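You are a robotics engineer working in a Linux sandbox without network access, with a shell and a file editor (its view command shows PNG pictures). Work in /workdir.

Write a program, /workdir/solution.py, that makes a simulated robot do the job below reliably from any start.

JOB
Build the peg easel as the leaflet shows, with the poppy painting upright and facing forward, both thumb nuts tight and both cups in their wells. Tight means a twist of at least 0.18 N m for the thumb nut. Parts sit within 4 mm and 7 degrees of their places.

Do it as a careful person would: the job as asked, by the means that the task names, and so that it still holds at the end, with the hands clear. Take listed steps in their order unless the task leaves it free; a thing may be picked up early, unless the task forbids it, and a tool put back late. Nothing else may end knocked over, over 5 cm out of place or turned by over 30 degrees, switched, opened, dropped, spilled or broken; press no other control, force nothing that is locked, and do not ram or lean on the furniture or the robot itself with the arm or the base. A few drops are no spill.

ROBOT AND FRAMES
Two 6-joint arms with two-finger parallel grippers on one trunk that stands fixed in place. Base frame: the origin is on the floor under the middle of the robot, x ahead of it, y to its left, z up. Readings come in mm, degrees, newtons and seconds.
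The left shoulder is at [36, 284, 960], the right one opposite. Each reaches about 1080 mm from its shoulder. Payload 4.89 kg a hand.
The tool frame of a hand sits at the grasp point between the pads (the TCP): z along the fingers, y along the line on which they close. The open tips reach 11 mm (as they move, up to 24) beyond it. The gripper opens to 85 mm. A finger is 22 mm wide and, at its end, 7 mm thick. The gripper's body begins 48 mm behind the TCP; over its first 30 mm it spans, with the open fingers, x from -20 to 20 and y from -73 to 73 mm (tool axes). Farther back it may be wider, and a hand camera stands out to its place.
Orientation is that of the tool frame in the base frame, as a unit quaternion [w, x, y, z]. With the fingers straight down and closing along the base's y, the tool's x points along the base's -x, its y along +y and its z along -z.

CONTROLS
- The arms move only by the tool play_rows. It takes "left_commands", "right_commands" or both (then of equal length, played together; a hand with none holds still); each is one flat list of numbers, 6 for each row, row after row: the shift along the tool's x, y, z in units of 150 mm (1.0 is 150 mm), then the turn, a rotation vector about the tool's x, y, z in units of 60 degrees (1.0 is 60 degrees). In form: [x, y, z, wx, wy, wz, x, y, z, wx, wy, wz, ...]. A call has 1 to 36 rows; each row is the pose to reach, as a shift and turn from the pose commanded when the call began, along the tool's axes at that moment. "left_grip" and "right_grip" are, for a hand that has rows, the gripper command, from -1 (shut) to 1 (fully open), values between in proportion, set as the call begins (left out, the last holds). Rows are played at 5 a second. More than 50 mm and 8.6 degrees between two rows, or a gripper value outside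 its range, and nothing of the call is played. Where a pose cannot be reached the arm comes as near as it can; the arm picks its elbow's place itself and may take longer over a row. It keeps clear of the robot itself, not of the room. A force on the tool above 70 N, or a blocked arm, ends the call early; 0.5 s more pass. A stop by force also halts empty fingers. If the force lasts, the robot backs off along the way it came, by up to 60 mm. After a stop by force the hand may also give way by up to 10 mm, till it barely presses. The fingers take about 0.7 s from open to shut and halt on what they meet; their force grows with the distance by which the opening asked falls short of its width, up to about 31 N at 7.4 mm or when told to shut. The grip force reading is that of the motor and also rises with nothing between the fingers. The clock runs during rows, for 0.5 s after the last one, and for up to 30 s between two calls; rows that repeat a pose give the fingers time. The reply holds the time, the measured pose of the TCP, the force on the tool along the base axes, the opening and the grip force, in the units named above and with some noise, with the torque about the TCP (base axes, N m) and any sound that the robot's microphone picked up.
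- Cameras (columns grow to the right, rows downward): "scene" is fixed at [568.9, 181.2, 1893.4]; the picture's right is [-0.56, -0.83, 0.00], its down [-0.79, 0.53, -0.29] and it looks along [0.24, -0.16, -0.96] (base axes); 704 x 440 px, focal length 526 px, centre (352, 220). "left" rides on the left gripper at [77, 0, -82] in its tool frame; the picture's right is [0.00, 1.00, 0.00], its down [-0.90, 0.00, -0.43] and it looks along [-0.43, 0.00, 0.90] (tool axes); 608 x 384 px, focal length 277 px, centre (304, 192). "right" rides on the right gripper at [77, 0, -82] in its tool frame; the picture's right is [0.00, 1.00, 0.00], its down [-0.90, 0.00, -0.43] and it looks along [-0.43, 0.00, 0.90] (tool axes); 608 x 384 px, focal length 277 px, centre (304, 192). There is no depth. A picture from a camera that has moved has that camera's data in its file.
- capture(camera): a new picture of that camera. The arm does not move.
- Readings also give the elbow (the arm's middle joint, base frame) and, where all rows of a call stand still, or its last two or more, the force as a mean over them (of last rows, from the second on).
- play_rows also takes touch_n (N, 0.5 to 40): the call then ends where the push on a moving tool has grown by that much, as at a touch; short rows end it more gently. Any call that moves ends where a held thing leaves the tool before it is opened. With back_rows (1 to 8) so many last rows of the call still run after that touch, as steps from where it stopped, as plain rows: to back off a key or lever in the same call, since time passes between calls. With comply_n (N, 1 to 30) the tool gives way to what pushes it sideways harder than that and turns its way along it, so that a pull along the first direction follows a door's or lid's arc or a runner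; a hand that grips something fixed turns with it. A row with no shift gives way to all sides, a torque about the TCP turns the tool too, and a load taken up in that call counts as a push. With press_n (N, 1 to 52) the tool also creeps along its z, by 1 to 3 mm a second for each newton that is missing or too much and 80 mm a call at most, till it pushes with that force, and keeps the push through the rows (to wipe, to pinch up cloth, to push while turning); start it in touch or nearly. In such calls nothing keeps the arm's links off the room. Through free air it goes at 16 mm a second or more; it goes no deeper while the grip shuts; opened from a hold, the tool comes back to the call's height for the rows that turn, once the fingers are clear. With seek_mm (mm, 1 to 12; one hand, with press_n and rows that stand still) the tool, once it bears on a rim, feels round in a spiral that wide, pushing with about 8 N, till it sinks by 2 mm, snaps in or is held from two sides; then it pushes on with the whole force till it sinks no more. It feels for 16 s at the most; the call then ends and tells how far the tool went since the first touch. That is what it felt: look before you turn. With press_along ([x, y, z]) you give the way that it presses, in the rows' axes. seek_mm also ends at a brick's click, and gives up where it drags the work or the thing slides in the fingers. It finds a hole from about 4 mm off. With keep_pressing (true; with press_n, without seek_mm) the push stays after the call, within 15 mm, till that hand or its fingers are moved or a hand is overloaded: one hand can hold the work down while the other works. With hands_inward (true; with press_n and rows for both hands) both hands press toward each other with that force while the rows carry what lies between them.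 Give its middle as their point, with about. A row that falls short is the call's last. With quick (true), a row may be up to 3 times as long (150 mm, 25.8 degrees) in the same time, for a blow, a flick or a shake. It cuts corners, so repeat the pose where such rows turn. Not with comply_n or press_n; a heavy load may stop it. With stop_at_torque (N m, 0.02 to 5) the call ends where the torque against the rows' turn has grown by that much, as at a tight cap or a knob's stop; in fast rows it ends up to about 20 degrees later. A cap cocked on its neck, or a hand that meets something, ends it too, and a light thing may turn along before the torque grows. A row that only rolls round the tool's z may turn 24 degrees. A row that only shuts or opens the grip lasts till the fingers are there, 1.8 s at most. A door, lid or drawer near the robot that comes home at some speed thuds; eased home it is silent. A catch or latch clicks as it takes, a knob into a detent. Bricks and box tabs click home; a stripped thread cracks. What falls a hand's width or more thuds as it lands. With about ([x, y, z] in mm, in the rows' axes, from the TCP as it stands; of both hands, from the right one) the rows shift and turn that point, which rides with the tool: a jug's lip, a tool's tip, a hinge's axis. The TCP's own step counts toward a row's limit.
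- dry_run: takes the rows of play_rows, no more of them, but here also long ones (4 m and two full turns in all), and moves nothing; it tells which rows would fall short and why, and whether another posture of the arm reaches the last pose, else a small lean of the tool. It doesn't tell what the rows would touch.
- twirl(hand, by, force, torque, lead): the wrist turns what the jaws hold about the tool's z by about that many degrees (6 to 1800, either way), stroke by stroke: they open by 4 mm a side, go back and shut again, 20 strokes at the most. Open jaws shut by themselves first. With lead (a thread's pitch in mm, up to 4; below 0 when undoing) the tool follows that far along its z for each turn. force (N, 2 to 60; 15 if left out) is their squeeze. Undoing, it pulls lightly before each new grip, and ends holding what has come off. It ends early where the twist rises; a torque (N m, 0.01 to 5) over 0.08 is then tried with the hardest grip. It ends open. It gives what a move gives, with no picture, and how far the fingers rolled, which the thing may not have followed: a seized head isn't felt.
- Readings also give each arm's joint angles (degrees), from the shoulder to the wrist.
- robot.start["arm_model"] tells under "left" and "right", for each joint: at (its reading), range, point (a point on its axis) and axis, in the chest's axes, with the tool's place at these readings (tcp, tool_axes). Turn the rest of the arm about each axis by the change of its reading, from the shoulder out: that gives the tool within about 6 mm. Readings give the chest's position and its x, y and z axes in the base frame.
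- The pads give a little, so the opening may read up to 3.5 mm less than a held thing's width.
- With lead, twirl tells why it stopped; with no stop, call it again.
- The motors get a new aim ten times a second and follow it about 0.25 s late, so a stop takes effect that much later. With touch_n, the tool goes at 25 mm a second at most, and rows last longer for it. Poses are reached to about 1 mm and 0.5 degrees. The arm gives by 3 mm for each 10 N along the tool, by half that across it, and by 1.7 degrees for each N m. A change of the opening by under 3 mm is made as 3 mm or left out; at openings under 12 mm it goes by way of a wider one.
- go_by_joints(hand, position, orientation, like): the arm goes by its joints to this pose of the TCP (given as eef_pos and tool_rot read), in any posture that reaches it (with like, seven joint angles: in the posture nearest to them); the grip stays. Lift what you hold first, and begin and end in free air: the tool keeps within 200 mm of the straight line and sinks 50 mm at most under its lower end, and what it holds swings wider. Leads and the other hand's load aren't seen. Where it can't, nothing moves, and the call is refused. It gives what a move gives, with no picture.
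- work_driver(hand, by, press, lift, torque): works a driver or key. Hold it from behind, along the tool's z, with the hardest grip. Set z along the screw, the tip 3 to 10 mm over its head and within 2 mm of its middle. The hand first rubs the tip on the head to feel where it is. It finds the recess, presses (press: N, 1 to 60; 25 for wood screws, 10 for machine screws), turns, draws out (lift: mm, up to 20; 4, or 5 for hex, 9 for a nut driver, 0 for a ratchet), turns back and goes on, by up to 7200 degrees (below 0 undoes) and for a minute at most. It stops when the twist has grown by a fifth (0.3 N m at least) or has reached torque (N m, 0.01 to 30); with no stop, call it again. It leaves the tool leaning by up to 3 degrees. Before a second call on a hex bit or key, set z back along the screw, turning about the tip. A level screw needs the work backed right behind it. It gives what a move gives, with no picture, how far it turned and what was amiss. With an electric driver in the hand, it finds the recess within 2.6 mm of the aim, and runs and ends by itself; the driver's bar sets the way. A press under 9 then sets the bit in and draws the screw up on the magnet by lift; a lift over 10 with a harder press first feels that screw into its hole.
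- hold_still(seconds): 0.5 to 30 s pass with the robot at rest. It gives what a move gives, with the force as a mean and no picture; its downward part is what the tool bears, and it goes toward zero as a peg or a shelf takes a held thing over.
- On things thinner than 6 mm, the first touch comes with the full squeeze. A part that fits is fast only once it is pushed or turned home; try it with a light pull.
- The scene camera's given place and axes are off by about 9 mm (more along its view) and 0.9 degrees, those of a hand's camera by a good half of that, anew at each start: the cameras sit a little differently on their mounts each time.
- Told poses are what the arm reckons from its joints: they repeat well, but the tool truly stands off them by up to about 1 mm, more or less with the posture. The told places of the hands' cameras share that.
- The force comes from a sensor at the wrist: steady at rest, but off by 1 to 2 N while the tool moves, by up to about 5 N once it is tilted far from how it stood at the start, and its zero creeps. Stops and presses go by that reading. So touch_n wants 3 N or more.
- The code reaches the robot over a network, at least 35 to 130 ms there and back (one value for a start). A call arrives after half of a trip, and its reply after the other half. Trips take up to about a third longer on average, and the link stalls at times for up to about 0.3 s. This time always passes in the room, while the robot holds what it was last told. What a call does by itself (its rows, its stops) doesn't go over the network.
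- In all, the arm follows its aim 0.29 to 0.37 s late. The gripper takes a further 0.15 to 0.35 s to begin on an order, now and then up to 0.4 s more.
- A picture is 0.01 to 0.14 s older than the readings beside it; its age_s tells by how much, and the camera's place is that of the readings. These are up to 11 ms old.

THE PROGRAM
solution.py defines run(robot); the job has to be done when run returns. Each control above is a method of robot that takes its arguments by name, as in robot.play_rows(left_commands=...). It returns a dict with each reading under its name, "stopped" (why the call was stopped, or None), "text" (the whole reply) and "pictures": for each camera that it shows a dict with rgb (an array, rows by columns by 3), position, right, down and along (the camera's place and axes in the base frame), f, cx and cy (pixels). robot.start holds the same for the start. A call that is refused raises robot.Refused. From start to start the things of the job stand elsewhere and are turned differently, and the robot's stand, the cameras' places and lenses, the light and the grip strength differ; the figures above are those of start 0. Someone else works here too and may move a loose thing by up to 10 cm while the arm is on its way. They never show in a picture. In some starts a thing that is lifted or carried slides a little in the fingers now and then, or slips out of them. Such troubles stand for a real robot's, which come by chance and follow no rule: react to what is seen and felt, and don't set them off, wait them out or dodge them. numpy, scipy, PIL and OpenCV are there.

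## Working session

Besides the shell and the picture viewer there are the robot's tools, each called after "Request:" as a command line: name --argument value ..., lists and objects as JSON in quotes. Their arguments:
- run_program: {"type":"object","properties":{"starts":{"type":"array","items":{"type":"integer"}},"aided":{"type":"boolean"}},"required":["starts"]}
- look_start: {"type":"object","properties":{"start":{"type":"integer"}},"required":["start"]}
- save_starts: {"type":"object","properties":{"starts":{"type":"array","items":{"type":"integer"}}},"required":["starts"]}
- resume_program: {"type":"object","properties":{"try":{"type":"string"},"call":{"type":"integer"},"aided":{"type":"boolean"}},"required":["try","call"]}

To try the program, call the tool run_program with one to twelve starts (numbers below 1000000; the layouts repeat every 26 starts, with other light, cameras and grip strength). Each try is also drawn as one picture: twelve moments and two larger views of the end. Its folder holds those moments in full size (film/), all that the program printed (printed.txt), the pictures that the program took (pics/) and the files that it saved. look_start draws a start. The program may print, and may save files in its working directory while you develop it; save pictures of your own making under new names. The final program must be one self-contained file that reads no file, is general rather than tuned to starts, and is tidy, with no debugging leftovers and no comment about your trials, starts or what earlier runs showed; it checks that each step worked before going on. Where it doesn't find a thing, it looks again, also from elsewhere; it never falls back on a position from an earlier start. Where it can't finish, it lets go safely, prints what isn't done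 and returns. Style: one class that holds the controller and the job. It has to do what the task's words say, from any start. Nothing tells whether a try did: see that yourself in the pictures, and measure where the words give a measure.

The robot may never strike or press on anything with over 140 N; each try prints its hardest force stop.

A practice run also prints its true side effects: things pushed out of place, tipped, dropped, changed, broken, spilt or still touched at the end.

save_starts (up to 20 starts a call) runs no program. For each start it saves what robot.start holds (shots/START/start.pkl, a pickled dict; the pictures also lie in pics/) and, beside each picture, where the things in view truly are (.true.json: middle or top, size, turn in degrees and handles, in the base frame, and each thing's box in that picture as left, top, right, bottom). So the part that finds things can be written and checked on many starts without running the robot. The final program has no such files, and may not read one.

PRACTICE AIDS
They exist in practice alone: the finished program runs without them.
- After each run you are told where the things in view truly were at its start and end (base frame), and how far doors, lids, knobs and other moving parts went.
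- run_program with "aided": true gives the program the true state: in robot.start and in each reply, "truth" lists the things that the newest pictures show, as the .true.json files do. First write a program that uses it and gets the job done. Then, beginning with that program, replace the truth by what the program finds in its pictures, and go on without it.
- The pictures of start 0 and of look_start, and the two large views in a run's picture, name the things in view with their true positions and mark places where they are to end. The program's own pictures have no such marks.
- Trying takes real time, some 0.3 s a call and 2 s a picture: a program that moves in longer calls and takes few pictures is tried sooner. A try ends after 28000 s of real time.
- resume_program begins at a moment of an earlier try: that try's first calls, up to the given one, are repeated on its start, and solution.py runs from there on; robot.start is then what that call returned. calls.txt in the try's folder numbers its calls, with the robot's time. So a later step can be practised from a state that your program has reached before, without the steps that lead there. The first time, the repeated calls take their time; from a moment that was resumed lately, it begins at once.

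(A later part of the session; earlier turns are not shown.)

```bash
cd /workdir && cat src/30_see.py && cat dev/trace.py dev/tx.py dev/t1.py dev/build.sh dev/sub.py
```

```text
    # ------------------------------------------------------------ pictures and edge fitting

    def capture(self, side):
        """A picture of a hand's camera; the hand's aim is set to where the camera's place says it is."""
        shot = self.call("capture", camera=side)["pictures"][side]
        told, other = frame(shot["position"], shot["along"], shot["down"]) @ self.trim[side], OTHER[side]
        self.aim[side] = told @ inverse(LENS)
        return Record(side=side, rgb=np.asarray(shot["rgb"]), f=shot["f"], gap=self.gap(side), layers={},
                      centre=np.array([shot["cx"], shot["cy"]]) - 0.5, told=told, error=EYE, tools=dict(self.aim),
                      read=self.tool(side) @ LENS, other=self.body(other, self.aim[other], self.gap(other)))

    def trim_cameras(self, pictures):
        """Takes out a steady offset between the place that a camera tells and the one that its hand's pose gives."""
        for side in SIDES:
            own = [picture for picture in pictures if picture.side == side]
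            slopes = np.reshape([np.c_[p.told[:3, :3], np.eye(3)] for p in own], (-1, 6))
            errors = np.ravel([(p.read - p.told)[:3, 3] for p in own])
            offset = np.linalg.solve(slopes.T @ slopes + np.diag([0.02] * 3 + [0.2] * 3), slopes.T @ errors)[:3]
            if length(offset) > 0.9:
                self.trim[side], self.aim[side] = shift(*offset), self.tool(side)
                for picture in own:
                    picture.told = picture.told @ self.trim[side]

    def lens(self, picture):
        return picture.told @ self.mount[picture.side] @ picture.error

    def layer(self, picture, name):
        """A picture prepared for one purpose: how much it shows of some colour, or a mask of the fingers or of the
        backdrop (the floor and wide grey faces, against which a cup's colour tells nothing)."""
        if name not in picture.layers:
            if name == "fingers":
                mask = finger_mask(picture.gap, LENS @ self.mount[picture.side], picture)
                image = cv2.dilate(mask, np.ones((7, 7), np.uint8))
            elif name == "backdrop":
                lens, pixels = self.lens(picture), np.dstack(np.indices(picture.rgb.shape[:2])[::-1])
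                sights = np.dstack([(pixels - picture.centre) / picture.f, np.ones(pixels.shape[:2])]) @ lens[:3, :3].T
                depths = (lens[2, 3] - self.table.height) / np.maximum(-sights[..., 2], 0.01)
                ahead = lens[0, 3] + sights[..., 0] * depths
                grey = np.uint8(self.layer(picture, "metal") > 0.4)
                wide = cv2.morphologyEx(grey, cv2.MORPH_OPEN, np.ones((61, 61), np.uint8))
                image = np.float32(cv2.dilate(wide | (ahead < (self.table.near or 0)), np.ones((5, 5), np.uint8)))
            else:
                image = cv2.GaussianBlur(np.float32(picture.rgb), (0, 0), 0.7)
                r, g, b = cv2.split(image + 4)
                if name == "red":
                    image = np.clip(13 * (r - 2 * g + b) / (r + g + b) - 0.75, 0, 1)
                elif name == "brass":
                    glare = (g > 0.955 * r) & (r > 0.93 * g) & (g > 190) & (b < 0.9 * g)
                    image = np.maximum(np.clip(10 * (g - b) / (g + b) - 2.2, 0, 1) * (r > 0.9 * g), glare)
                elif name in ("wood", "board"):
                    image = r + g - 1.6 * b
                elif name == "metal":
                    r, g, b = cv2.split(np.log(cv2.GaussianBlur(image, (0, 0), 1.0) + 8))
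                    pink, warm = (r + b) / 2 - g, r - b
                    table = min(np.percentile(np.r_[0, pink[(warm < 0.15) & (g > 4.6)]], 25), -0.04)
                    image = np.float32(np.clip(60 * (pink - table - 0.022), 0, 1) * np.clip(12 * (0.24 - warm), 0, 1))
                elif name == "rim":
                    image = np.maximum(b - cv2.GaussianBlur(b, (0, 0), 1.6), 0)
                elif name == "canvas":
                    image = b
            picture.layers[name] = image
        return picture.layers[name]

    def shown_at(self, picture, name, points):
        return sample(self.layer(picture, name), project(picture, self.lens(picture), points[None])[0])[0]

    def pose_in(self, picture, thing):
        for side, held in self.held.items():
            if held is thing:
                return picture.tools[side] @ thing.grip
        return self.where(thing)

    def unblocked(self, eye, points, balls, poses):
        """Which points can be seen from eye past an arm's balls and past things, given as pairs of model and pose."""
        rays = points - eye
        balls = balls[(balls[:, 3] > 3) & (length(balls[:, :3] - eye) - balls[:, 3] < length(rays).max(initial=0))]
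        along = np.clip(rays @ (balls[:, :3] - eye).T / (rays ** 2).sum(1)[:, None], 0, 1)
        free = (length(eye + along[..., None] * rays[:, None] - balls[:, :3]) > balls[:, 3] + 1).all(1)
        for model, pose in poses:
            middle = carry(pose, model.middle) - eye
            along = np.clip(rays @ middle / (rays ** 2).sum(1), 0, 1)
            if model is not BOARD and (length(along[:, None] * rays - middle) < model.radius).any():
                for place, half, is_rod in model.solids:
                    free &= ~hidden(points, eye, pose @ place, half, is_rod)
        return free

    def in_sight(self, picture, points, without=None, border=4):
        """Which points the picture shows, hidden neither by an arm nor by a thing other than without."""
        lens = self.lens(picture)
        pixels, depth = project(picture, lens, points)
        size = np.array(picture.rgb.shape[1::-1])
        seen = (depth > 25) & (depth < 650) & ((pixels > border) & (pixels < size - 1 - border)).all(-1)
        u, v = np.int32(np.clip(pixels, 0, size - 1) + 0.5).T
        seen &= self.layer(picture, "fingers")[v, u] == 0
        if seen.any():
            poses = [(t.model, self.pose_in(picture, t)) for t in self.things if t is not without]
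            seen[seen] = self.unblocked(lens[:3, 3], points[seen], picture.other, poses)
        return seen

    def match(self, picture, thing, reach, slack=0):
        """The edges of the picture within reach pixels of a thing's outline, shifted as a whole by up to slack."""
        pose, lens, model = self.pose_in(picture, thing), self.lens(picture), thing.model
        points, tangents, out, kinds = outline(model, carry(inverse(pose), lens[:3, 3]), picture.f)
        world = carry(pose, points)
        is_floor = (kinds == 0) & (model is CUP and 2 in kinds)
        seen = self.in_sight(picture, world + 20 * is_floor[:, None] * unit(lens[:3, 3] - world), thing)
        if seen.sum() < 5:
            return None
        points, world, kinds = points[seen], world[seen], kinds[seen]
        pixels = project(picture, lens, world)[0]
        along = unit(project(picture, lens, carry(pose, points + tangents[seen]))[0] - pixels)
        normals = along[:, ::-1] * [1, -1]
        outward = project(picture, lens, carry(pose, points + out[seen]))[0] - pixels
        normals *= np.where((outward * normals).sum(1) < 0, -1, 1)[:, None]
        steps = np.arange(-reach - slack - 2, reach + slack + 2.1, 0.5)
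        spots = pixels[:, None] + steps[:, None] * normals[:, None]

        def slope(name):
            profile = sum(sample(self.layer(picture, name), spots + k * along[:, None]) for k in (-0.8, 0.8))
            return (profile[:, :-2] - profile[:, 2:]) / 2

        colours = slope("colours")
        strength = length(colours)
        if model.colour == "wood":
            strength *= np.where((colours @ [1, 1, -1.6] < 0) & (kinds[:, None] > 0), 0.4, 1)
        elif model.colour in ("red", "brass"):
            tinted = np.clip(cv2.blur(slope(model.colour), (7, 1)) * 8, 0.3, 2)
            strength *= np.choose(kinds[:, None], [1, tinted, colours.sum(2) > 0])
        shiny = model is CUP and pose[2, 2] > 0.6 and 2 in kinds
        if shiny:
            strength = np.where(kinds[:, None] == 2, 2 * sample(self.layer(picture, "rim"), spots)[:, 1:-1], strength)
        steps, rows = steps[1:-1], np.arange(len(points))
        centres = np.zeros(len(points))
        if slack:
            shifts = np.indices((2 * slack + 1,) * 2).reshape(2, -1).T - slack
            shifts = shifts[length(shifts) <= slack]
            soft = cv2.blur(np.float32(strength / (strength + 20)), (5, 1))
            votes = soft[rows, np.int32(np.round((shifts @ normals.T - steps[0]) * 2))].mean(1)
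            centres = normals @ shifts[np.argmax(votes * (1 - 0.1 * length(shifts) / slack))]
        inner = strength[:, 1:-1]
        peaks = (inner >= strength[:, :-2]) & (inner > strength[:, 2:])
        best = 1 + np.argmax(peaks * inner * np.exp(-((steps[1:-1] - centres[:, None]) / reach) ** 2), axis=1)
        before, top, after = (strength[rows, best + k] for k in (-1, 0, 1))
        offsets = steps[best] + np.clip(0.25 * (after - before) / np.maximum(2 * top - before - after, 1e-3), -1, 1)
        found = peaks[rows, best - 1] & (top > 6) & (np.abs(offsets - centres) < reach + 0.5)
        worth = np.choose(kinds, [0.4, 0.1, 1.0] if shiny else [0.4, 0.5, 0.7] if model is CUP else [0.5, 1.0, 2.5])
        raised = (world[:, 2] > self.table.height + BOARD_THICKNESS + 3) | (model is BOARD)
        return Record(picture=picture, thing=thing, points=points, normals=normals, offsets=offsets,
                      pixels=pixels + offsets[:, None] * normals, weights=found * np.minimum(top / 18, 1),
                      worth=worth * np.where(raised, 1, 0.3))

    def unknown(self, owner, key, spread, pivot=EYE):
        """An unknown of a fit: the pose owner[key] may be off by about spread (mm, degrees) in the axes of pivot."""
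        return Record(owner=owner, key=key, spread=np.array(spread, float), pivot=pivot, start=owner[key],
                      x=np.zeros(6), thing=None)

    def freedom(self, thing, spread, pivot=None):
        """The unknown for a thing's grip, seat or pose, as it is held, mounted or loose."""
        if self.is_held(thing):
            key, middle = "grip", shift(z=12)
        elif thing.seat is not None:
            key, middle = "seat", thing.seat
        else:
            key, middle = "pose", shift(*carry(thing.pose, thing.model.middle))
        unknown = self.unknown(vars(thing), key, spread, middle if pivot is None else pivot)
        unknown.thing = thing
        return unknown

    def drifts(self, pictures):
        """The unknowns for how far the arms' postures put the cameras off, against that of the first picture."""
        for picture in pictures:
            picture.error = EYE
        return [self.unknown(vars(p), "error", [1.2, 1.2, 1.2, 0.15, 0.15, 0.15]) for p in pictures[1:]]

    def residuals(self, match, unknowns):
        """Pixel errors of matched edges and their slopes over the unknowns."""
        picture, thing = match.picture, match.thing
        pose, lens = self.pose_in(picture, thing), self.lens(picture)
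        world = carry(pose, match.points)
        pixels, depth = project(picture, lens, world)
        errors = ((pixels - match.pixels) * match.normals).sum(1)
        inward = -((pixels - picture.centre) * match.normals).sum(1)
        push = np.c_[match.normals * picture.f, inward] / depth[:, None] @ lens[:3, :3].T
        slopes = np.zeros((len(errors), 6 * len(unknowns)))
        for k, unknown in enumerate(unknowns):
            if unknown.owner is vars(picture) or unknown.key == picture.side:
                sign, pivot = -1, lens
            elif unknown.thing is thing:
                sign, pivot = 1, pose @ inverse(getattr(thing, unknown.key)) @ unknown.pivot @ shift(*unknown.x[:3])
            elif unknown.thing is not None and unknown.thing.model is BASE and thing.seat is not None:
                sign, pivot = 1, unknown.pivot @ shift(*unknown.x[:3])
            else:
                continue
            lever = np.radians(np.cross(world - pivot[:3, 3], push))
            slopes[:, 6 * k:6 * k + 6] = sign * np.c_[push @ pivot[:3, :3], lever @ pivot[:3, :3]]
        return errors, slopes

    def fit(self, pictures, unknowns, reaches=(5, 3, 2, 1.5), slack=0, also=()):
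        """Adjusts the unknowns till the outlines of their things (and of also) lie on the pictures' edges."""
        things = [u.thing for u in unknowns if u.thing] + list(also)
        prior = np.concatenate([0.5 / u.spread for u in unknowns]) ** 2
        for stage, reach in enumerate(reaches):
            matches = [self.match(p, t, reach, 0 if stage else slack) for p in pictures for t in things]
            matches = [m for m in matches if m]
            if not matches:
                break
            trust = np.concatenate([m.weights for m in matches])
            for scale in (2 + slack * (not stage), 0.6, 0.35, 0.35):
                errors, slopes = (np.concatenate(p) for p in zip(*(self.residuals(m, unknowns) for m in matches)))
                weighted = slopes.T * trust / (1 + (errors / (scale * reach)) ** 2) ** 2
                x = np.concatenate([u.x for u in unknowns])
                x -= np.linalg.solve(weighted @ slopes + np.diag(prior), weighted @ errors + prior * x)
                for unknown, part in zip(unknowns, x.reshape(-1, 6)):
                    unknown.x = part
                    step = unknown.pivot @ twist(part) @ inverse(unknown.pivot)
                    unknown.owner[unknown.key] = step @ unknown.start if unknown.thing else unknown.start @ step
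        for side, thing in self.held.items():
            if thing:
                thing.pose = self.aim[side] @ thing.grip

    def agreement(self, pictures, thing, tolerance=1.0):
        """The share of a thing's outline that lies on edges of the pictures, and how many points tell."""
        hits, total = 0.0, 0.0
        for match in filter(None, (self.match(picture, thing, 2.5) for picture in pictures)):
            hits += (match.worth * match.weights * np.exp(-(match.offsets / (1.3 * tolerance)) ** 4)).sum()
            total += match.worth.sum()
        return hits / (total + 3), total


# ======== development tracer
import pickle, time, os, traceback
np.set_printoptions(precision=2, suppress=True, linewidth=200)
COUNT = [0, 0]
KEEP = []; T0 = time.time()
def log(*a):
    with open('log.txt', 'a') as f: print(f"[{COUNT[0]}]", *a, file=f)
_print = print
def print(*a, **k):
    if not k: log('PRINT', *a)
    _print(*a, **k)
_call = EaselBuilder.call
def call(self, control, **k):
    COUNT[0] += 1
    r = _call(self, control, **k)
    if control == 'capture': COUNT[1] += 1
    extra = {a: (np.round(v, 2).tolist() if not isinstance(v, (str, bool)) else v) for a, v in k.items() if 'commands' not in a and a != 'camera'}
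    side = 'left' if 'left_commands' in k or k.get('hand') == 'left' else 'right'
    sound = [l for l in r['text'].split('\n') if 'sound' in l.lower() or 'heard' in l.lower()]
    if control != 'capture' and control != 'hold_still' and (r.get('stopped') or sound or any('grip' not in a for a in extra) or extra.get(side + '_grip') == -1):
        log('   ', side[0], control if control != 'play_rows' else '', extra, 'pos', np.array(self.reading[side + '_eef_pos']), 'F', np.array(self.reading[side + '_force']), 'T', np.array(self.reading[side + '_torque']),
            'gap', self.reading[side + '_finger_gap'], (r.get('stopped') or '').replace('the force on the tool changed by as much as was asked','TOUCH').split('; the commanded')[0][:250], *sound, {a: v for a, v in r.items() if not a.startswith(('left_', 'right_', 'chest', 'pictures', 'truth', 'text', 'stopped', 'left j', 'right j')) and a != 't'} or '')
    return r
EaselBuilder.call = call
def wrap(name, before=None, after=None):
    f = getattr(EaselBuilder, name)
    def g(self, *a, **k):
        if before: before(self, *a, **k)
        try: r = f(self, *a, **k)
        except Setback as e:
            if not getattr(e, 'told', 0): e.told = 1; log('SETBACK in', name, ':', e)
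            raise
        except Exception as e:
            if not getattr(e, 'told', 0):
                import traceback; e.told = 1; log('SETBACK BUG in', name, ':', traceback.format_exc())
            raise
        if after: after(self, r, *a, **k)
        return r
    setattr(EaselBuilder, name, g)
def overlay(b, p, things, scale=2):
    o = cv2.resize(p.rgb, None, fx=scale, fy=scale, interpolation=cv2.INTER_CUBIC)
    for t in things:
        m = b.match(p, t, 2.5)
        if m:
            for u, n, f, w in zip(m.pixels, m.normals, m.offsets, m.weights):
                cv2.circle(o, tuple(np.int32((u - n * f + .5) * scale)), 1, (0, 0, 255) if abs(f) < 1 and w > .3 else (255, 0, 255), -1)
    return o
def snap(b, pics, things, tag):
    if pics: cv2.imwrite(f'o{COUNT[0]:04d}_{tag}.jpg', np.hstack([overlay(b, p, things) for p in pics[:3]])[..., ::-1], [1, 85])
def slim(pics): return [Record(**{**vars(p), 'layers': {}}) for p in pics]
def state(b): return {k: v for k, v in vars(b).items() if k != 'robot'}
ALL_MODELS = [BASE, UPRIGHT, LEDGE, HOLDER, RAIL, PAINTING, PEG, NUT, CUP, BLOCK, BOARD, RACK]
class Pk(pickle.Pickler):
    def persistent_id(self, o): return next((m.name for m in ALL_MODELS if m is o), None)
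class Un(pickle.Unpickler):
    def persistent_load(self, n): return next(m for m in ALL_MODELS if m.name == n)
def checkpoint(b, tag, extra=None):
    with open(f'c{COUNT[0]:04d}_{tag}.pkl', 'wb') as f: Pk(f).dump((state(b), COUNT[0], extra))
def restore(b, path):
    st, COUNT[0], extra = Un(open(path, 'rb')).load(); vars(b).update(st); return extra
def yaw_of(T): return np.degrees(np.arctan2(T[1, 0], T[0, 0]))
def told(b, t): return f"{t.model.name} {b.middle(t)} yaw {yaw_of(b.where(t)):.1f} tilt {angle(b.where(t)[:3, 2], UP):.1f}"
wrap('take_stock', after=lambda b, r: (log('stock', b.table, [untwist(b.mount[s]) for s in SIDES]), checkpoint(b, 'stock')))
wrap('inspect', after=lambda b, r, t, s: (log('inspect', s, told(b, t), 'like', round(b.likeness(r, t), 2), len(r)), snap(b, r, [t], 'inspect_' + t.model.name)))
wrap('find_again', before=lambda b, t: log('FIND AGAIN', told(b, t)), after=lambda b, r, t: log('  found', told(b, t)))
wrap('grasp', before=lambda b, t, p, pics: log('grasp', p.side, t.model.name, 'cost', round(p.cost, 1), 'open', p.opening, 'tip', carry(p.grasp.pose, [0, 0, tip(p.grasp.width)]), 'z', p.grasp.pose[:3, 2], 'x', p.grasp.pose[:3, 0], 'DETOUR' * hasattr(p, 'place')))
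_cap = EaselBuilder.capture
def capture(self, side):
    p = _cap(self, side); KEEP.append(p); del KEEP[:-4]; return p
EaselBuilder.capture = capture
G0 = {}
wrap('measure_grip', before=lambda b, s: G0.update(g=b.held[s].grip), after=lambda b, r, s: (log('  grip', 'like', round(r, 2), 'change', untwist(shift(z=-12) @ b.held[s].grip @ inverse(G0['g']) @ shift(z=12))), snap(b, KEEP[-1:], [b.held[s]], 'grip')))
def fe0(b, pics, part=None):
    G0.update(g=part and (part.grip if part.seat is None else part.seat), b=b.base.pose)
    if KEEP_FITS and (part or not any(b.held.values())): checkpoint(b, 'fit', (slim(pics), part))
def fe1(b, r, pics, part=None):
    if part is None and any(b.held.values()): return
    ups = [t for t in b.all_of(UPRIGHT) if t.seat is not None]; h = [part] if part else []
    ch = '' if not part else untwist(shift(z=-12) @ part.grip @ inverse(G0['g']) @ shift(z=12)) if part.seat is None else untwist(inverse(part.meant) @ part.seat)
    log('  fit base', untwist(inverse(G0['b']) @ b.base.pose), 'part', ch, 'like', np.array([[b.likeness([p], t) for p in pics] for t in [b.base] + h]).ravel(),
        'tops', *[(inverse(MAST)[:3, :3] @ (carry(t.seat, [0, 0, 240]) - carry(t.meant, [0, 0, 240]))).round(1) for t in ups])
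    snap(b, pics, b.family(b.base) + h, 'fit')
KEEP_FITS = False
wrap('fit_easel', fe0, fe1)
for n in ('travel', 'fetch', 'bring', 'move_base', 'align'): wrap(n)
def tr(b, *names):
    for t in b.reading.get('truth', []):
        if any(n in t['name'] for n in names) and 'board' not in t['name'] and 'leaflet' not in t['name']: log('    TRUE', t['name'], t['centre'], t['yaw'], t['tilt'], 'on mast', carry(inverse(b.base.pose @ MAST @ shift(z=-SOCKET_DEPTH)), t['centre']).round(1))

wrap('fit_grip', before=lambda b, s, P: G0.update(g2=b.held[s].grip), after=lambda b, r, s, P: len(P) > 1 and log('  grip2', 'like', round(r, 2), 'change', untwist(shift(z=-12) @ b.held[s].grip @ inverse(G0['g2']) @ shift(z=12))))
def pl1(b, r, side, poses, gap=None, **k):
    if not r and not k and apart(b.tool(side), b.aim[side])[0] > 3: log('  SHORT', side, b.aim[side][:3, 3], apart(b.tool(side), b.aim[side]), *[l for l in b.reading['text'].split('\n') if 'row ' in l])
wrap('play', after=pl1)

def al1(b, r, side, task):
    log('  aligned', untwist(inverse(b.base.pose @ b.seat_of(task, task.twin, task.tight + 4)) @ b.held[side].pose))
wrap('align', after=al1)
wrap('advance', after=lambda b, r, side, task, *a, **k: log('  left', round(b.height_left(side, task), 1)))
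wrap('enter', after=lambda b, r, side, task, feel: log('  entered', r, round(b.height_left(side, task), 1)))
def ex1(b, r, task):
    if r:
        h, m = b.offsets(task, b.where(task.part))
        log('EXAMINED', task.model.name, 'like', round(b.likeness(r, task.part), 2), 'height', round(h, 1), 'miss', length(m).round(1), 'lean', round(angle(task.part.seat[:3, 2], task.part.meant[:3, 2]), 1), 'HOME' if b.is_home(task) else 'not home'); snap(b, r, b.family(b.base), 'examine')
    else: log('EXAMINED', task.model.name, 'GONE'); snap(b, KEEP[-3:], b.family(b.base), 'examine')
    tr(b, task.model.name)
wrap('examine', after=ex1)
wrap('install', before=lambda b, task: (log('=== install', task.model.name, 't', b.reading['t'], 'real', round(time.time() - T0)), checkpoint(b, 'install')))
wrap('move_base', before=lambda b, goal: (log('=== move base'), checkpoint(b, 'move')))
wrap('make_room', before=lambda b: log('MAKE ROOM'))
wrap('recover', before=lambda b, task, keep: checkpoint(b, 'recover'))
for n in ('observe', 'put_away', 'lay_down', 'take_hold_again', 'tighten', 'check_hold'): wrap(n)

wrap('survey', before=lambda b, jitter: log('survey; known', [t.model.name for t in b.things]))
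wrap('review', before=lambda b: log('review'), after=lambda b, r: (log('reviewed', [t.done for t in b.tasks]), snap(b, KEEP[-2:], b.family(b.base), 'review')))
wrap('run', after=lambda b, r: log('END t', b.reading['t'], 'real', round(time.time() - T0), 'pics', COUNT[1]))
def pegs(b):
    M = inverse(b.base.pose @ MAST @ shift(z=-SOCKET_DEPTH))
    return [carry(M, t['centre']).round(1).tolist() for t in b.reading.get('truth', []) if t['name'] == 'easel peg']
def st1(b, r, side, goal, gap, sink=0, **k):
    T = np.array(b.reading[side + '_torque']) @ b.aim[side][:3, :3]
    if gap > 30: log('     back t', b.reading['t'], 'j', b.reading[side + '_joint angles'][6])
    else: log('     stroke t', b.reading['t'], 'j', b.reading[side + '_joint angles'][6], 'Tz', round(T[2], 3), 'other F', b.force(OTHER[side]))
wrap('stroke', after=st1)
wrap('choose_hands', after=lambda b, p, t, *a: log('  hands', p.side, p.end, round(p.cost, 1), t.model.name, p.grasp.pose[:3, 2], p.grasp.pose[:3, 0], 'grip', inverse(p.grip)[:3, 2], inverse(p.grip)[:3, 0]))
wrap('pull_home', before=lambda b, t, p: log('PULL')); wrap('push_home', before=lambda b, t: log('PUSH'))
wrap('tighten', after=lambda b, r, t, p: log('  tightened', t.fast, 't', b.reading['t']))
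wrap('capture', after=lambda b, r, s: b.tasks[3].done and pegs(b) and log('     pegs', b.reading['t'], pegs(b)))
wrap('choose_drag', after=lambda b, p, t: log('DRAG', told(b, t), p and (p.side, round(p.cost, 1), p.move, p.tool[:3, 2])))
def last_look(b, r, pics, thing, *a, **k):
    if sys._getframe(2).f_code.co_name == 'grasp': log('  last look', thing.model.name, np.array([b.likeness([p], thing) for p in pics]), 'points', round(b.agreement(pics[:1], thing)[1]))
import sys
wrap('settle', after=last_look)
LATEST = []
wrap('capture', after=lambda b, r, s: LATEST.append(b.reading.get('truth', [])) or LATEST.__delitem__(slice(0, -3)))
NAME_OF = {'base': 'easel base', 'upright': 'easel upright', 'ledge': 'canvas ledge', 'holder': 'top canvas holder', 'rail': 'head rail', 'painting': 'poppy field painting', 'peg': 'easel peg', 'nut': 'thumb nut', 'cup': 'dipper cup'}
def verdict(b, r):
    if not b.base: return
    log('OWN base', b.base.pose[:2, 3], round(yaw_of(b.base.pose), 1), 'fast', [t.fast for t in b.tasks[8:10]])
    T = list(b.robot.capture(camera='scene').get('truth', [])) + [t for L in LATEST[::-1] for t in L]
    if not T: return
    q = next(t for t in T if t['name'] == 'easel base'); B = shift(*q['centre'][:2], 740) @ turn('z', q['yaw']); out = []; ok = True
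    for task in b.tasks:
        P = B @ task.seat; c = carry(P, task.model.middle); C = [t for t in T if t['name'] == NAME_OF[task.model.name]]
        t = min(C, key=lambda t: length(c - t['centre']) // 15) if C else None
        if t is None or length(c - t['centre']) > 40: out.append(task.model.name + ' UNSEEN'); ok &= task.model is PEG; continue
        d, tilt = length(c - t['centre']), abs(t['tilt'] - angle(P[:3, 2], UP))
        yaw = 0 if task.model.round else abs((t['yaw'] - q['yaw'] + 180) % 360 - 180)
        if task.model is UPRIGHT or task.model is RAIL: yaw = min(yaw, 180 - yaw)
        good = d < 4 and tilt < 7 and yaw < 7; ok &= good
        out.append(f"{task.model.name[:3]} {d:.1f}" + ('' if good else f" BAD tilt {tilt:.0f} yaw {yaw:.0f}"))
    log('VERDICT', 'OK' if ok else 'FAILED', ' | '.join(out))
wrap('run', after=verdict)

def wake(robot, path):
    b = EaselBuilder(robot); reading = b.reading; restore(b, path); b.reading = reading; b.doubt = 0
    b.aim = {s: b.tool(s) for s in SIDES}
    return b
def truths(b):
    T = {}
    for t in b.reading.get('truth', []): T.setdefault(t['name'], []).append(t)
    return T
def probe(b, side, tag=''):
    p = b.capture(side); b.fit_easel([p]) if 0 else 0
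    T = truths(b); out = []
    M = inverse(b.base.pose @ MAST @ shift(z=-SOCKET_DEPTH))
    for n in ('easel peg', 'easel upright', 'canvas ledge', 'easel base', 'thumb nut'):
        for t in sorted(T.get(n, []), key=lambda t: t['centre'][1]):
            c = carry(M, t['centre'])
            if abs(c[0]) < 100: out.append(f"{n.split()[-1][:3]} {c.round(1)} {t['yaw']:.0f}/{t['tilt']}")
    log('PROBE', tag, ' | '.join(out)); return p
def prep():
    pass

def peek(b, r, side, *a, **k):
    if len(a) > 1 and a[1] < 30 or k: b.capture(OTHER[side])
wrap('stroke', after=peek)
wrap('run_down', after=lambda b, r, side, h: (log('run down'), b.capture(OTHER[side])), before=lambda b, side, h: (log('run down begins'), b.capture(OTHER[side])))
def run(robot):
    b = wake(robot, CHECK)
    task = b.next_task()
    b.persist(b.do, task)
    for task in b.tasks[2:4]: b.examine(task)
CHECK = '/workdir/runs/041_start59/c0801_install.pkl'
#!/bin/bash
# build.sh [dev files...] : joins src pieces into solution.py
cd /workdir; cat src/*.py "$@" > solution.py; python3 -m py_compile solution.py && wc -l solution.py
def sub(p,a,b,n=1):
    p='/workdir/src/'+p; s=open(p).read(); assert a in s,(p,a); open(p,'w').write(s.replace(a,b) if n==0 else s.replace(a,b,n))
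def swap(p,start,end,new):
    p='/workdir/src/'+p; s=open(p).read(); a=s.index(start); b=s.index(end,a+1) if end else len(s); open(p,'w').write(s[:a]+new+s[b:])
```

```bash
cd /workdir && cat src/20_arm.py
```

```text
def blobs(image, radius):
    """By how much each cell outshines all pairs of opposite cells this far away: lines and edges get nothing."""
    padded, (rows, columns) = np.pad(image, radius, mode="edge"), image.shape
    around = np.array([padded[i:i + rows, j:j + columns] for i, j, _ in np.int32(ring(radius, 24)[0] + radius + 0.5)])
    return image - np.minimum(around[:12], around[12:]).max(0)


class Setback(Exception):
    """A step did not work out."""


TROUBLES = Setback, ArithmeticError, LookupError, ValueError, cv2.error


class EaselBuilder:
    def __init__(self, robot):
        self.robot = robot
        self.reading = dict(robot.start)
        self.random = np.random.default_rng(0)
        self.links = {side: self.measure_links(side) for side in SIDES}
        self.aim = {side: self.tool(side) for side in SIDES}
        self.trim = {side: EYE for side in SIDES}
        self.mount = {side: EYE for side in SIDES}
        self.held = {side: None for side in SIDES}
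        self.things, self.lost, self.trail = [], [], []
        self.base = self.site = self.yaw = None
        self.doubt = self.berth = 0
        self.tasks = self.leaflet()
        self.table = Record(height=740.0, near=None, far=None)

    # ------------------------------------------------------------ kinematics

    def measure_links(self, side):
        model = self.robot.start["arm_model"][side]
        point, across = np.array(model["point"], float), np.array(model["axis"][1], float)
        flat = point - np.outer(point @ across, across)
        down = np.array(model["tool_axes"][2], float)
        wrist = point[5] + unit(model["axis"][5]) * (unit(model["axis"][5]) @ (point[6] - point[5]))
        return Record(root=point[0] + self.robot.start["chest position"], upper=length(flat[3] - flat[1]),
                      fore=length(flat[4] - flat[3]), offset=(wrist - point[0]) @ across,
                      wrist=length(wrist - point[5]), hand=(model["tcp"] - wrist) @ down,
                      limits=np.delete(np.array(model["range"], float), 2, axis=0))

    def solve_joints(self, side, poses):
        """Joint angles for tool poses, and how many mm of reach are to spare (negative: out of reach)."""
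        arm, sign = self.links[side], SIDES[side]
        poses = np.asarray(poses)
        x, z = poses[..., :3, 0], poses[..., :3, 2]
        wrist = poses[..., :3, 3] - arm.hand * z - arm.root
        heading = np.arctan2(wrist[..., 1], wrist[..., 0])
        heading = heading - np.arcsin(np.clip(arm.offset / length(wrist[..., :2]), -1, 1))
        ahead = np.stack([np.cos(heading), np.sin(heading), 0 * heading], -1)
        across = np.cross(UP, ahead)
        link = unit(np.cross(z, across))
        end = wrist - arm.wrist * link
        out, up = (end * ahead).sum(-1), end[..., 2]
        span = np.hypot(out, up)
        elbow = np.arccos(np.clip((span ** 2 - arm.upper ** 2 - arm.fore ** 2) / (2 * arm.upper * arm.fore), -1, 1))
        shoulder = np.arctan2(out, up) - np.arctan2(arm.fore * np.sin(elbow), arm.upper + arm.fore * np.cos(elbow))
        pitch = shoulder + elbow + np.pi / 2 - np.arctan2((link * ahead).sum(-1), link[..., 2])
        swing = np.arccos(np.clip(-sign * (z * across).sum(-1), -1, 1))
        roll = -sign * np.arctan2((np.cross(x, link) * z).sum(-1), -(link * x).sum(-1))
        joints = np.degrees(np.stack([-sign * heading, shoulder, elbow, pitch, swing, roll], -1))
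        joints[..., 3] = (joints[..., 3] + 75) % 360 - 75
        allowed = ((joints > arm.limits[:, 0] + 2.5) & (joints < arm.limits[:, 1] - 2.5)).all(-1)
        allowed &= (joints[..., 2] < 145) & (joints[..., 3] > 25) & (joints[..., 4] > 24) & (joints[..., 4] < 140)
        return joints, np.where(allowed, arm.upper + arm.fore - span - 3, -99.0)

    def skeleton(self, side, joints):
        """The tool's poses at these joint angles, and the ends of the arm's links."""
        arm, sign = self.links[side], SIDES[side]
        heading, shoulder, elbow, pitch, swing, roll = np.radians(joints).T[..., None]
        ahead = np.cos(heading) * [1, 0, 0] - sign * np.sin(heading) * [0, 1, 0]
        across = np.cos(heading) * [0, 1, 0] + sign * np.sin(heading) * [1, 0, 0]
        upper, fore, link, normal = (np.sin(a) * ahead + np.cos(a) * UP for a in (
            shoulder, shoulder + elbow, shoulder + elbow - pitch + np.pi / 2, shoulder + elbow - pitch + np.pi))
        bend = arm.root + arm.upper * upper
        end = bend + arm.fore * fore
        knuckle = end + arm.offset * across
        z = np.sin(swing) * normal - sign * np.cos(swing) * across
        out = np.cos(swing) * normal + sign * np.sin(swing) * across
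        x, y = -np.cos(roll) * link - np.sin(roll) * out, sign * (np.cos(roll) * out - np.sin(roll) * link)
        poses = np.tile(EYE, z.shape[:-1] + (1, 1))
        poses[..., :3, :] = np.stack([x, y, z, knuckle + arm.wrist * link + arm.hand * z], -1)
        return poses, np.stack([arm.root + 0 * bend, bend, end, knuckle, knuckle + arm.wrist * link], -2)

    def arm_balls(self, side, pose):
        """Balls that fill the arm behind the hand."""
        ends = self.skeleton(side, self.solve_joints(side, pose)[0])[1]
        return np.c_[ARM_BALLS[:, :5] @ ends, ARM_BALLS[:, 5] + self.berth]

    # ------------------------------------------------------------ readings and calls

    def tool(self, side):
        pose = shift(*self.reading[side + "_eef_pos"])
        pose[:3, :3] = Rotation.from_quat(np.roll(self.reading[side + "_tool_rot"], -1)).as_matrix()
        return pose

    def gap(self, side):
        return float(np.clip(self.reading[side + "_finger_gap"], 0, 85))

    def force(self, side):
        return np.array(self.reading[side + "_force"], float)

    def call(self, control, **arguments):
        try:
            reply = getattr(self.robot, control)(**arguments)
        except self.robot.Refused as refusal:
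            raise Setback(f"{control} was refused: {refusal}") from None
        self.reading.update(reply)
        for side, thing in self.held.items():
            if thing:
                thing.pose = self.tool(side) @ thing.grip
        return reply

    def play(self, side, poses, gap=None, **options):
        """Plays tool poses as rows, in as many calls as it takes; tells why it stopped, if it did."""
        poses = list(poses)
        if gap is not None:
            options[side + "_grip"] = float(np.clip(gap / 42.5 - 1, -1, 1))
        while poses:
            rows = np.array([untwist(inverse(self.aim[side]) @ pose) for pose in poses[:36]])
            too_far = np.flatnonzero(length(rows[:, 3:]) > 100)
            rows = rows[:too_far[0]] if len(too_far) else rows
            commands = (rows / [150, 150, 150, 60, 60, 60]).ravel().tolist()
            reply = self.call("play_rows", **{side + "_commands": commands}, **options)
            self.aim[side], poses = poses[len(rows) - 1], poses[len(rows):]
            short = "out of reach" in reply["text"] and max(apart(self.tool(side), self.aim[side])) > 2
            stopped = reply["stopped"]
            if "leant on" in reply["text"]:
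                stopped, self.berth = "it leant on something", min(self.berth + 6, 18)
            if stopped or short or "press_n" in options or "comply_n" in options:
                self.aim[side] = self.tool(side)
            if stopped:
                return stopped
            if short:
                raise Setback(f"the {side} hand fell short of its goal")
        return None

    def line(self, side, goal, step=25.0, **options):
        """Moves the tool straight to goal, by step mm a row."""
        self.make_way(side, [goal])
        start = self.aim[side]
        way = untwist(inverse(start) @ goal)
        count = int(np.ceil(max(length(way[:3]) / step, length(way[3:]) / min(step / 3, 6), 0.5)))
        return self.play(side, [start @ twist(way * (k + 1) / count) for k in range(count)], **options)

    def ease(self, side, free):
        """Takes the push off a tool that has given way under it; free is the force that it read without a push."""
        tool = self.tool(side)
        push = (self.force(side) - free) @ tool[:3, :3]
        self.aim[side] = tool
        if length(push) > 4:
            self.aim[side] = tool @ shift(*-push * COMPLIANCE)
            self.play(side, [tool] * 2)
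            self.aim[side] = self.tool(side)

    def set_gap(self, side, gap):
        if gap == 0 or abs(gap - self.gap(side)) > 3:
            self.play(side, [self.aim[side]] * 2, gap)

    # ------------------------------------------------------------ clearance and free moves

    def body(self, side, pose, gap, load=None):
        """Balls that fill an arm with its tool at pose, and points of its load (a model and its grip)."""
        hand = hand_balls(round(gap))
        balls = [np.c_[carry(pose, hand[:, :3]), hand[:, 3]], self.arm_balls(side, pose)]
        if load:
            balls.append(dots(carry(pose @ load[1], load[0])))
        return np.vstack(balls)

    def load(self, side):
        thing = self.held[side]
        return thing and (carry(inverse(thing.pose), self.cloud(thing)), thing.grip)

    def family(self, thing):
        """A thing with all that is mounted on it."""
        return [thing] + [t for t in self.things if t.seat is not None and thing.model is BASE]

    def cloud(self, thing):
        return np.vstack([carry(self.where(t), t.model.cloud) for t in self.family(thing)])

    def where(self, thing):
        return thing.pose if thing.seat is None else self.base.pose @ thing.seat

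    def room(self, balls, without=(), ground=1):
        """The least distance of balls from the things, the leaflet and (times ground) the table and its boards."""
        centres, radii = balls[:, :3], balls[:, 3]
        height = centres[:, 2] - self.table.height
        before = np.maximum(self.table.near - centres[:, 0], 0) if self.table.near else 0
        least = ground * (np.where(before > 0, np.hypot(np.maximum(height, 0), before), height) - radii).min()
        if self.table.far:
            behind = (self.table.far + 0.55 * height - centres[:, 0]) * 0.87 - radii
            least = min(least, np.maximum(behind, height - 290 - radii).min())
        return self.room_among(balls, without, least, ground)

    def room_among(self, balls, without, least=50.0, ground=1):
        """The least distance of balls from the things, if it is under least."""
        centres, radii = balls[:, :3], balls[:, 3]
        for thing in self.things:
            if any(thing is t for t in without):
                continue
            pose = self.where(thing)
            near = length(centres - carry(pose, thing.model.middle)) - radii - thing.model.radius < least
            if near.any():
                for place, half, is_rod in thing.model.solids:
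                    gap = (distances(centres[near], pose @ place, half, is_rod) - radii[near]).min()
                    least = min(least, gap * (ground if thing.model is BOARD else 1))
        return least

    def other_arm(self, side, pose=None):
        """Balls for the other arm and its load, where it is or with its tool at pose."""
        other = OTHER[side]
        balls = self.body(other, self.aim[other] if pose is None else pose, self.gap(other), self.load(other))
        return balls[(balls[:, 3] > 10) | (np.arange(len(balls)) % 4 == 0)]

    def between(self, balls, other):
        """The least distance between the balls of two arms."""
        some = balls[(balls[:, 3] > 10) | (np.arange(len(balls)) % 4 == 0)]
        return (length(some[:, None, :3] - other[:, :3]) - some[:, 3:] - other[:, 3]).min()

    def free_room(self, side, pose, other, gap=None):
        """The clearance from everything else of an arm and what it holds, or the space between its empty fingers."""
        thing, gap = self.held[side], self.gap(side) if gap is None else gap
        balls = self.body(side, pose, gap, self.load(side) or (span(gap), EYE))
        return min(self.between(balls, other) - 15, self.room(balls, self.family(thing) if thing else ()))

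    def arm_room(self, side, poses):
        """How far an arm stays from the other one with its tool at these poses."""
        other = self.other_arm(side)
        return min(self.between(self.body(side, pose, self.gap(side), self.load(side)), other) for pose in poses)

    def make_way(self, side, poses):
        """Sends the other arm aside if this one would come too near to it at one of these poses."""
        if self.arm_room(side, poses) < 10 and not self.park(OTHER[side]) and self.arm_room(side, poses) < 0:
            raise Setback("the arms block each other")

    def joint_leg(self, side, a, b, step):
        """Tool poses from joints a to joints b, easing in and out."""
        rough = self.skeleton(side, np.linspace(a, b, 9))[0]
        shifts = length(np.diff(rough[:, :3, 3], axis=0))
        turns = np.degrees(np.arccos(np.clip(((rough[1:, :3, :3] * rough[:-1, :3, :3]).sum((1, 2)) - 1) / 2, -1, 1)))
        count = int(np.ceil(8 * max(shifts.max() / step, turns.max() / min(step / 5, 7), 1 / 8)))
        speeds = np.r_[0.35, 0.7, np.ones(count - 1), 0.7, 0.35]
        return self.skeleton(side, a + np.outer(np.cumsum(speeds) / speeds.sum(), b - a))[0]

    def corners(self, side, start, goal):
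        """Poses by way of which the tool might get round what stands between start and goal."""
        a, b = self.solve_joints(side, [start, goal])[0]
        poses = [shift(z=h) @ pose @ shift(x, 0, -z) for pose in (start, goal)
                 for x, z, h in ((0, 45, 0), (0, 100, 0), (0, 90, 80), (50, 70, 0))]
        middles = list(self.skeleton(side, np.linspace(a, b, 5)[1:-1])[0])
        rests = [self.rest_pose(side) @ turn("z", roll) for roll in (0, 90, -90)]
        for pose in [start, goal] + middles + rests:
            inward = unit((self.links[side].root - pose[:3, 3]) * [1, 1, 0])
            moves = (50, 0), (120, 0), (200, 0), (280, 0), (110, 70), (200, 70), (290, 70), (260, 160), (40, 150)
            poses += [shift(*h * UP + d * inward) @ pose for h, d in moves]
        return poses

    def route(self, side, goal, margin=6):
        """Joint angles of the corners of a clear way to goal, or None. A load keeps low and over the table."""
        start, other, thing = self.aim[side], self.other_arm(side), self.held[side]
        ends = [self.free_room(side, pose, other) for pose in (start, goal)]
        if self.solve_joints(side, goal)[1] < 0 or ends[1] < 0:
            return None

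        def is_clear(pose):
            gone = length(pose[:3, 3] - [start[:3, 3], goal[:3, 3]])
            wanted = min(margin, *(0.8 * np.minimum(ends, 15) - 1 + margin / 130 * gone + 0.2 * np.minimum(ends, 0)))
            return self.free_room(side, pose, other) >= wanted

        def is_open(a, b):
            poses = self.joint_leg(side, a, b, 22)
            return all(is_clear(poses[k]) for k in sorted(range(len(poses)), key=lambda k: -((k + 1) & -(k + 1))))

        joints = self.solve_joints(side, [start, goal])[0]
        if is_open(*joints):
            return joints
        poses = self.corners(side, start, goal)
        spares = self.solve_joints(side, poses)[1]
        poses = [start, goal] + [pose for pose, spare in zip(poses, spares) if spare > 0 and is_clear(pose)]
        joints = self.solve_joints(side, poses)[0]
        costs = length((joints[:, None] - joints) * [1, 1, 0.6, 0.4, 0.4, 0.3]) + 4
        if thing:
            x, _, z = np.array([carry(pose @ thing.grip, thing.model.middle) for pose in poses]).T
            costs += np.clip(self.table.near + 50 - x, 0, 60) + 0.03 * (z - self.table.height)
        tried = set()
        while len(tried) < 300:
            before = dijkstra(costs, indices=0, return_predecessors=True)[1]
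            if before[1] < 0:
                return None
            way = [1]
            while way[0]:
                way.insert(0, before[way[0]])
            for leg in [leg for leg in zip(way, way[1:]) if leg not in tried]:
                tried.add(leg)
                if not is_open(*joints[list(leg)]):
                    costs[leg] = np.inf
                    break
            else:
                return joints[way]
        return None

    def travel(self, side, goal, gap=None):
        """Takes the tool to goal by a clear way, sending the other arm aside if need be."""
        if gap is not None and gap < self.gap(side):
            self.set_gap(side, gap)
            if self.gap(side) > gap + 5:
                self.draw_back(side, 85)
                raise Setback("something stands between the fingers")
        for margin, aside in ((20, False), (20, not self.held[OTHER[side]]), (6, False), (6, True)):
            if aside:
                self.park_other(side)
            way = self.route(side, goal, margin)
            if way is not None:
                break
        else:
            raise Setback(f"no clear way for the {side} hand")
        self.follow(side, way)
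        if gap is not None:
            self.set_gap(side, gap)

    def follow(self, side, way):
        """Moves an arm through the corners of a route."""
        for a, b in zip(way, way[1:]):
            self.trail.append((side, self.aim[side]))
            stopped = self.play(side, self.joint_leg(side, a, b, 28 if self.held[side] else 42))
            if stopped:
                raise Setback(f"the {side} arm was stopped: {stopped}")
            miss = apart(self.tool(side), self.aim[side])[0]
            if miss > 2:
                meant, self.aim[side] = self.aim[side], self.tool(side)
                if miss > 15 or self.line(side, meant, step=8):
                    raise Setback(f"the {side} hand fell short of its goal")

    def rest_pose(self, side):
        return shift(500, 470 * SIDES[side], self.table.height + 300) @ DOWN

    def park(self, side):
        """Takes an arm aside; tells whether it is there."""
        goal = self.rest_pose(side)
        if apart(self.aim[side], goal)[0] < 12:
            return True
        for margin in (20, 6):
            way = self.route(side, goal, margin)
            if way is not None:
                self.follow(side, way)
                return True
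        return False

    def park_other(self, side):
        """Takes the other arm aside; if this one is in the way it goes first, or both go back the way they came."""
        for hand, pose in [(side, self.rest_pose(side))] + self.trail[:-17:-1]:
            if self.park(OTHER[side]):
                return
            way = self.route(hand, pose)
            if way is not None:
                self.follow(hand, way)
        raise Setback("the arms block each other")
```

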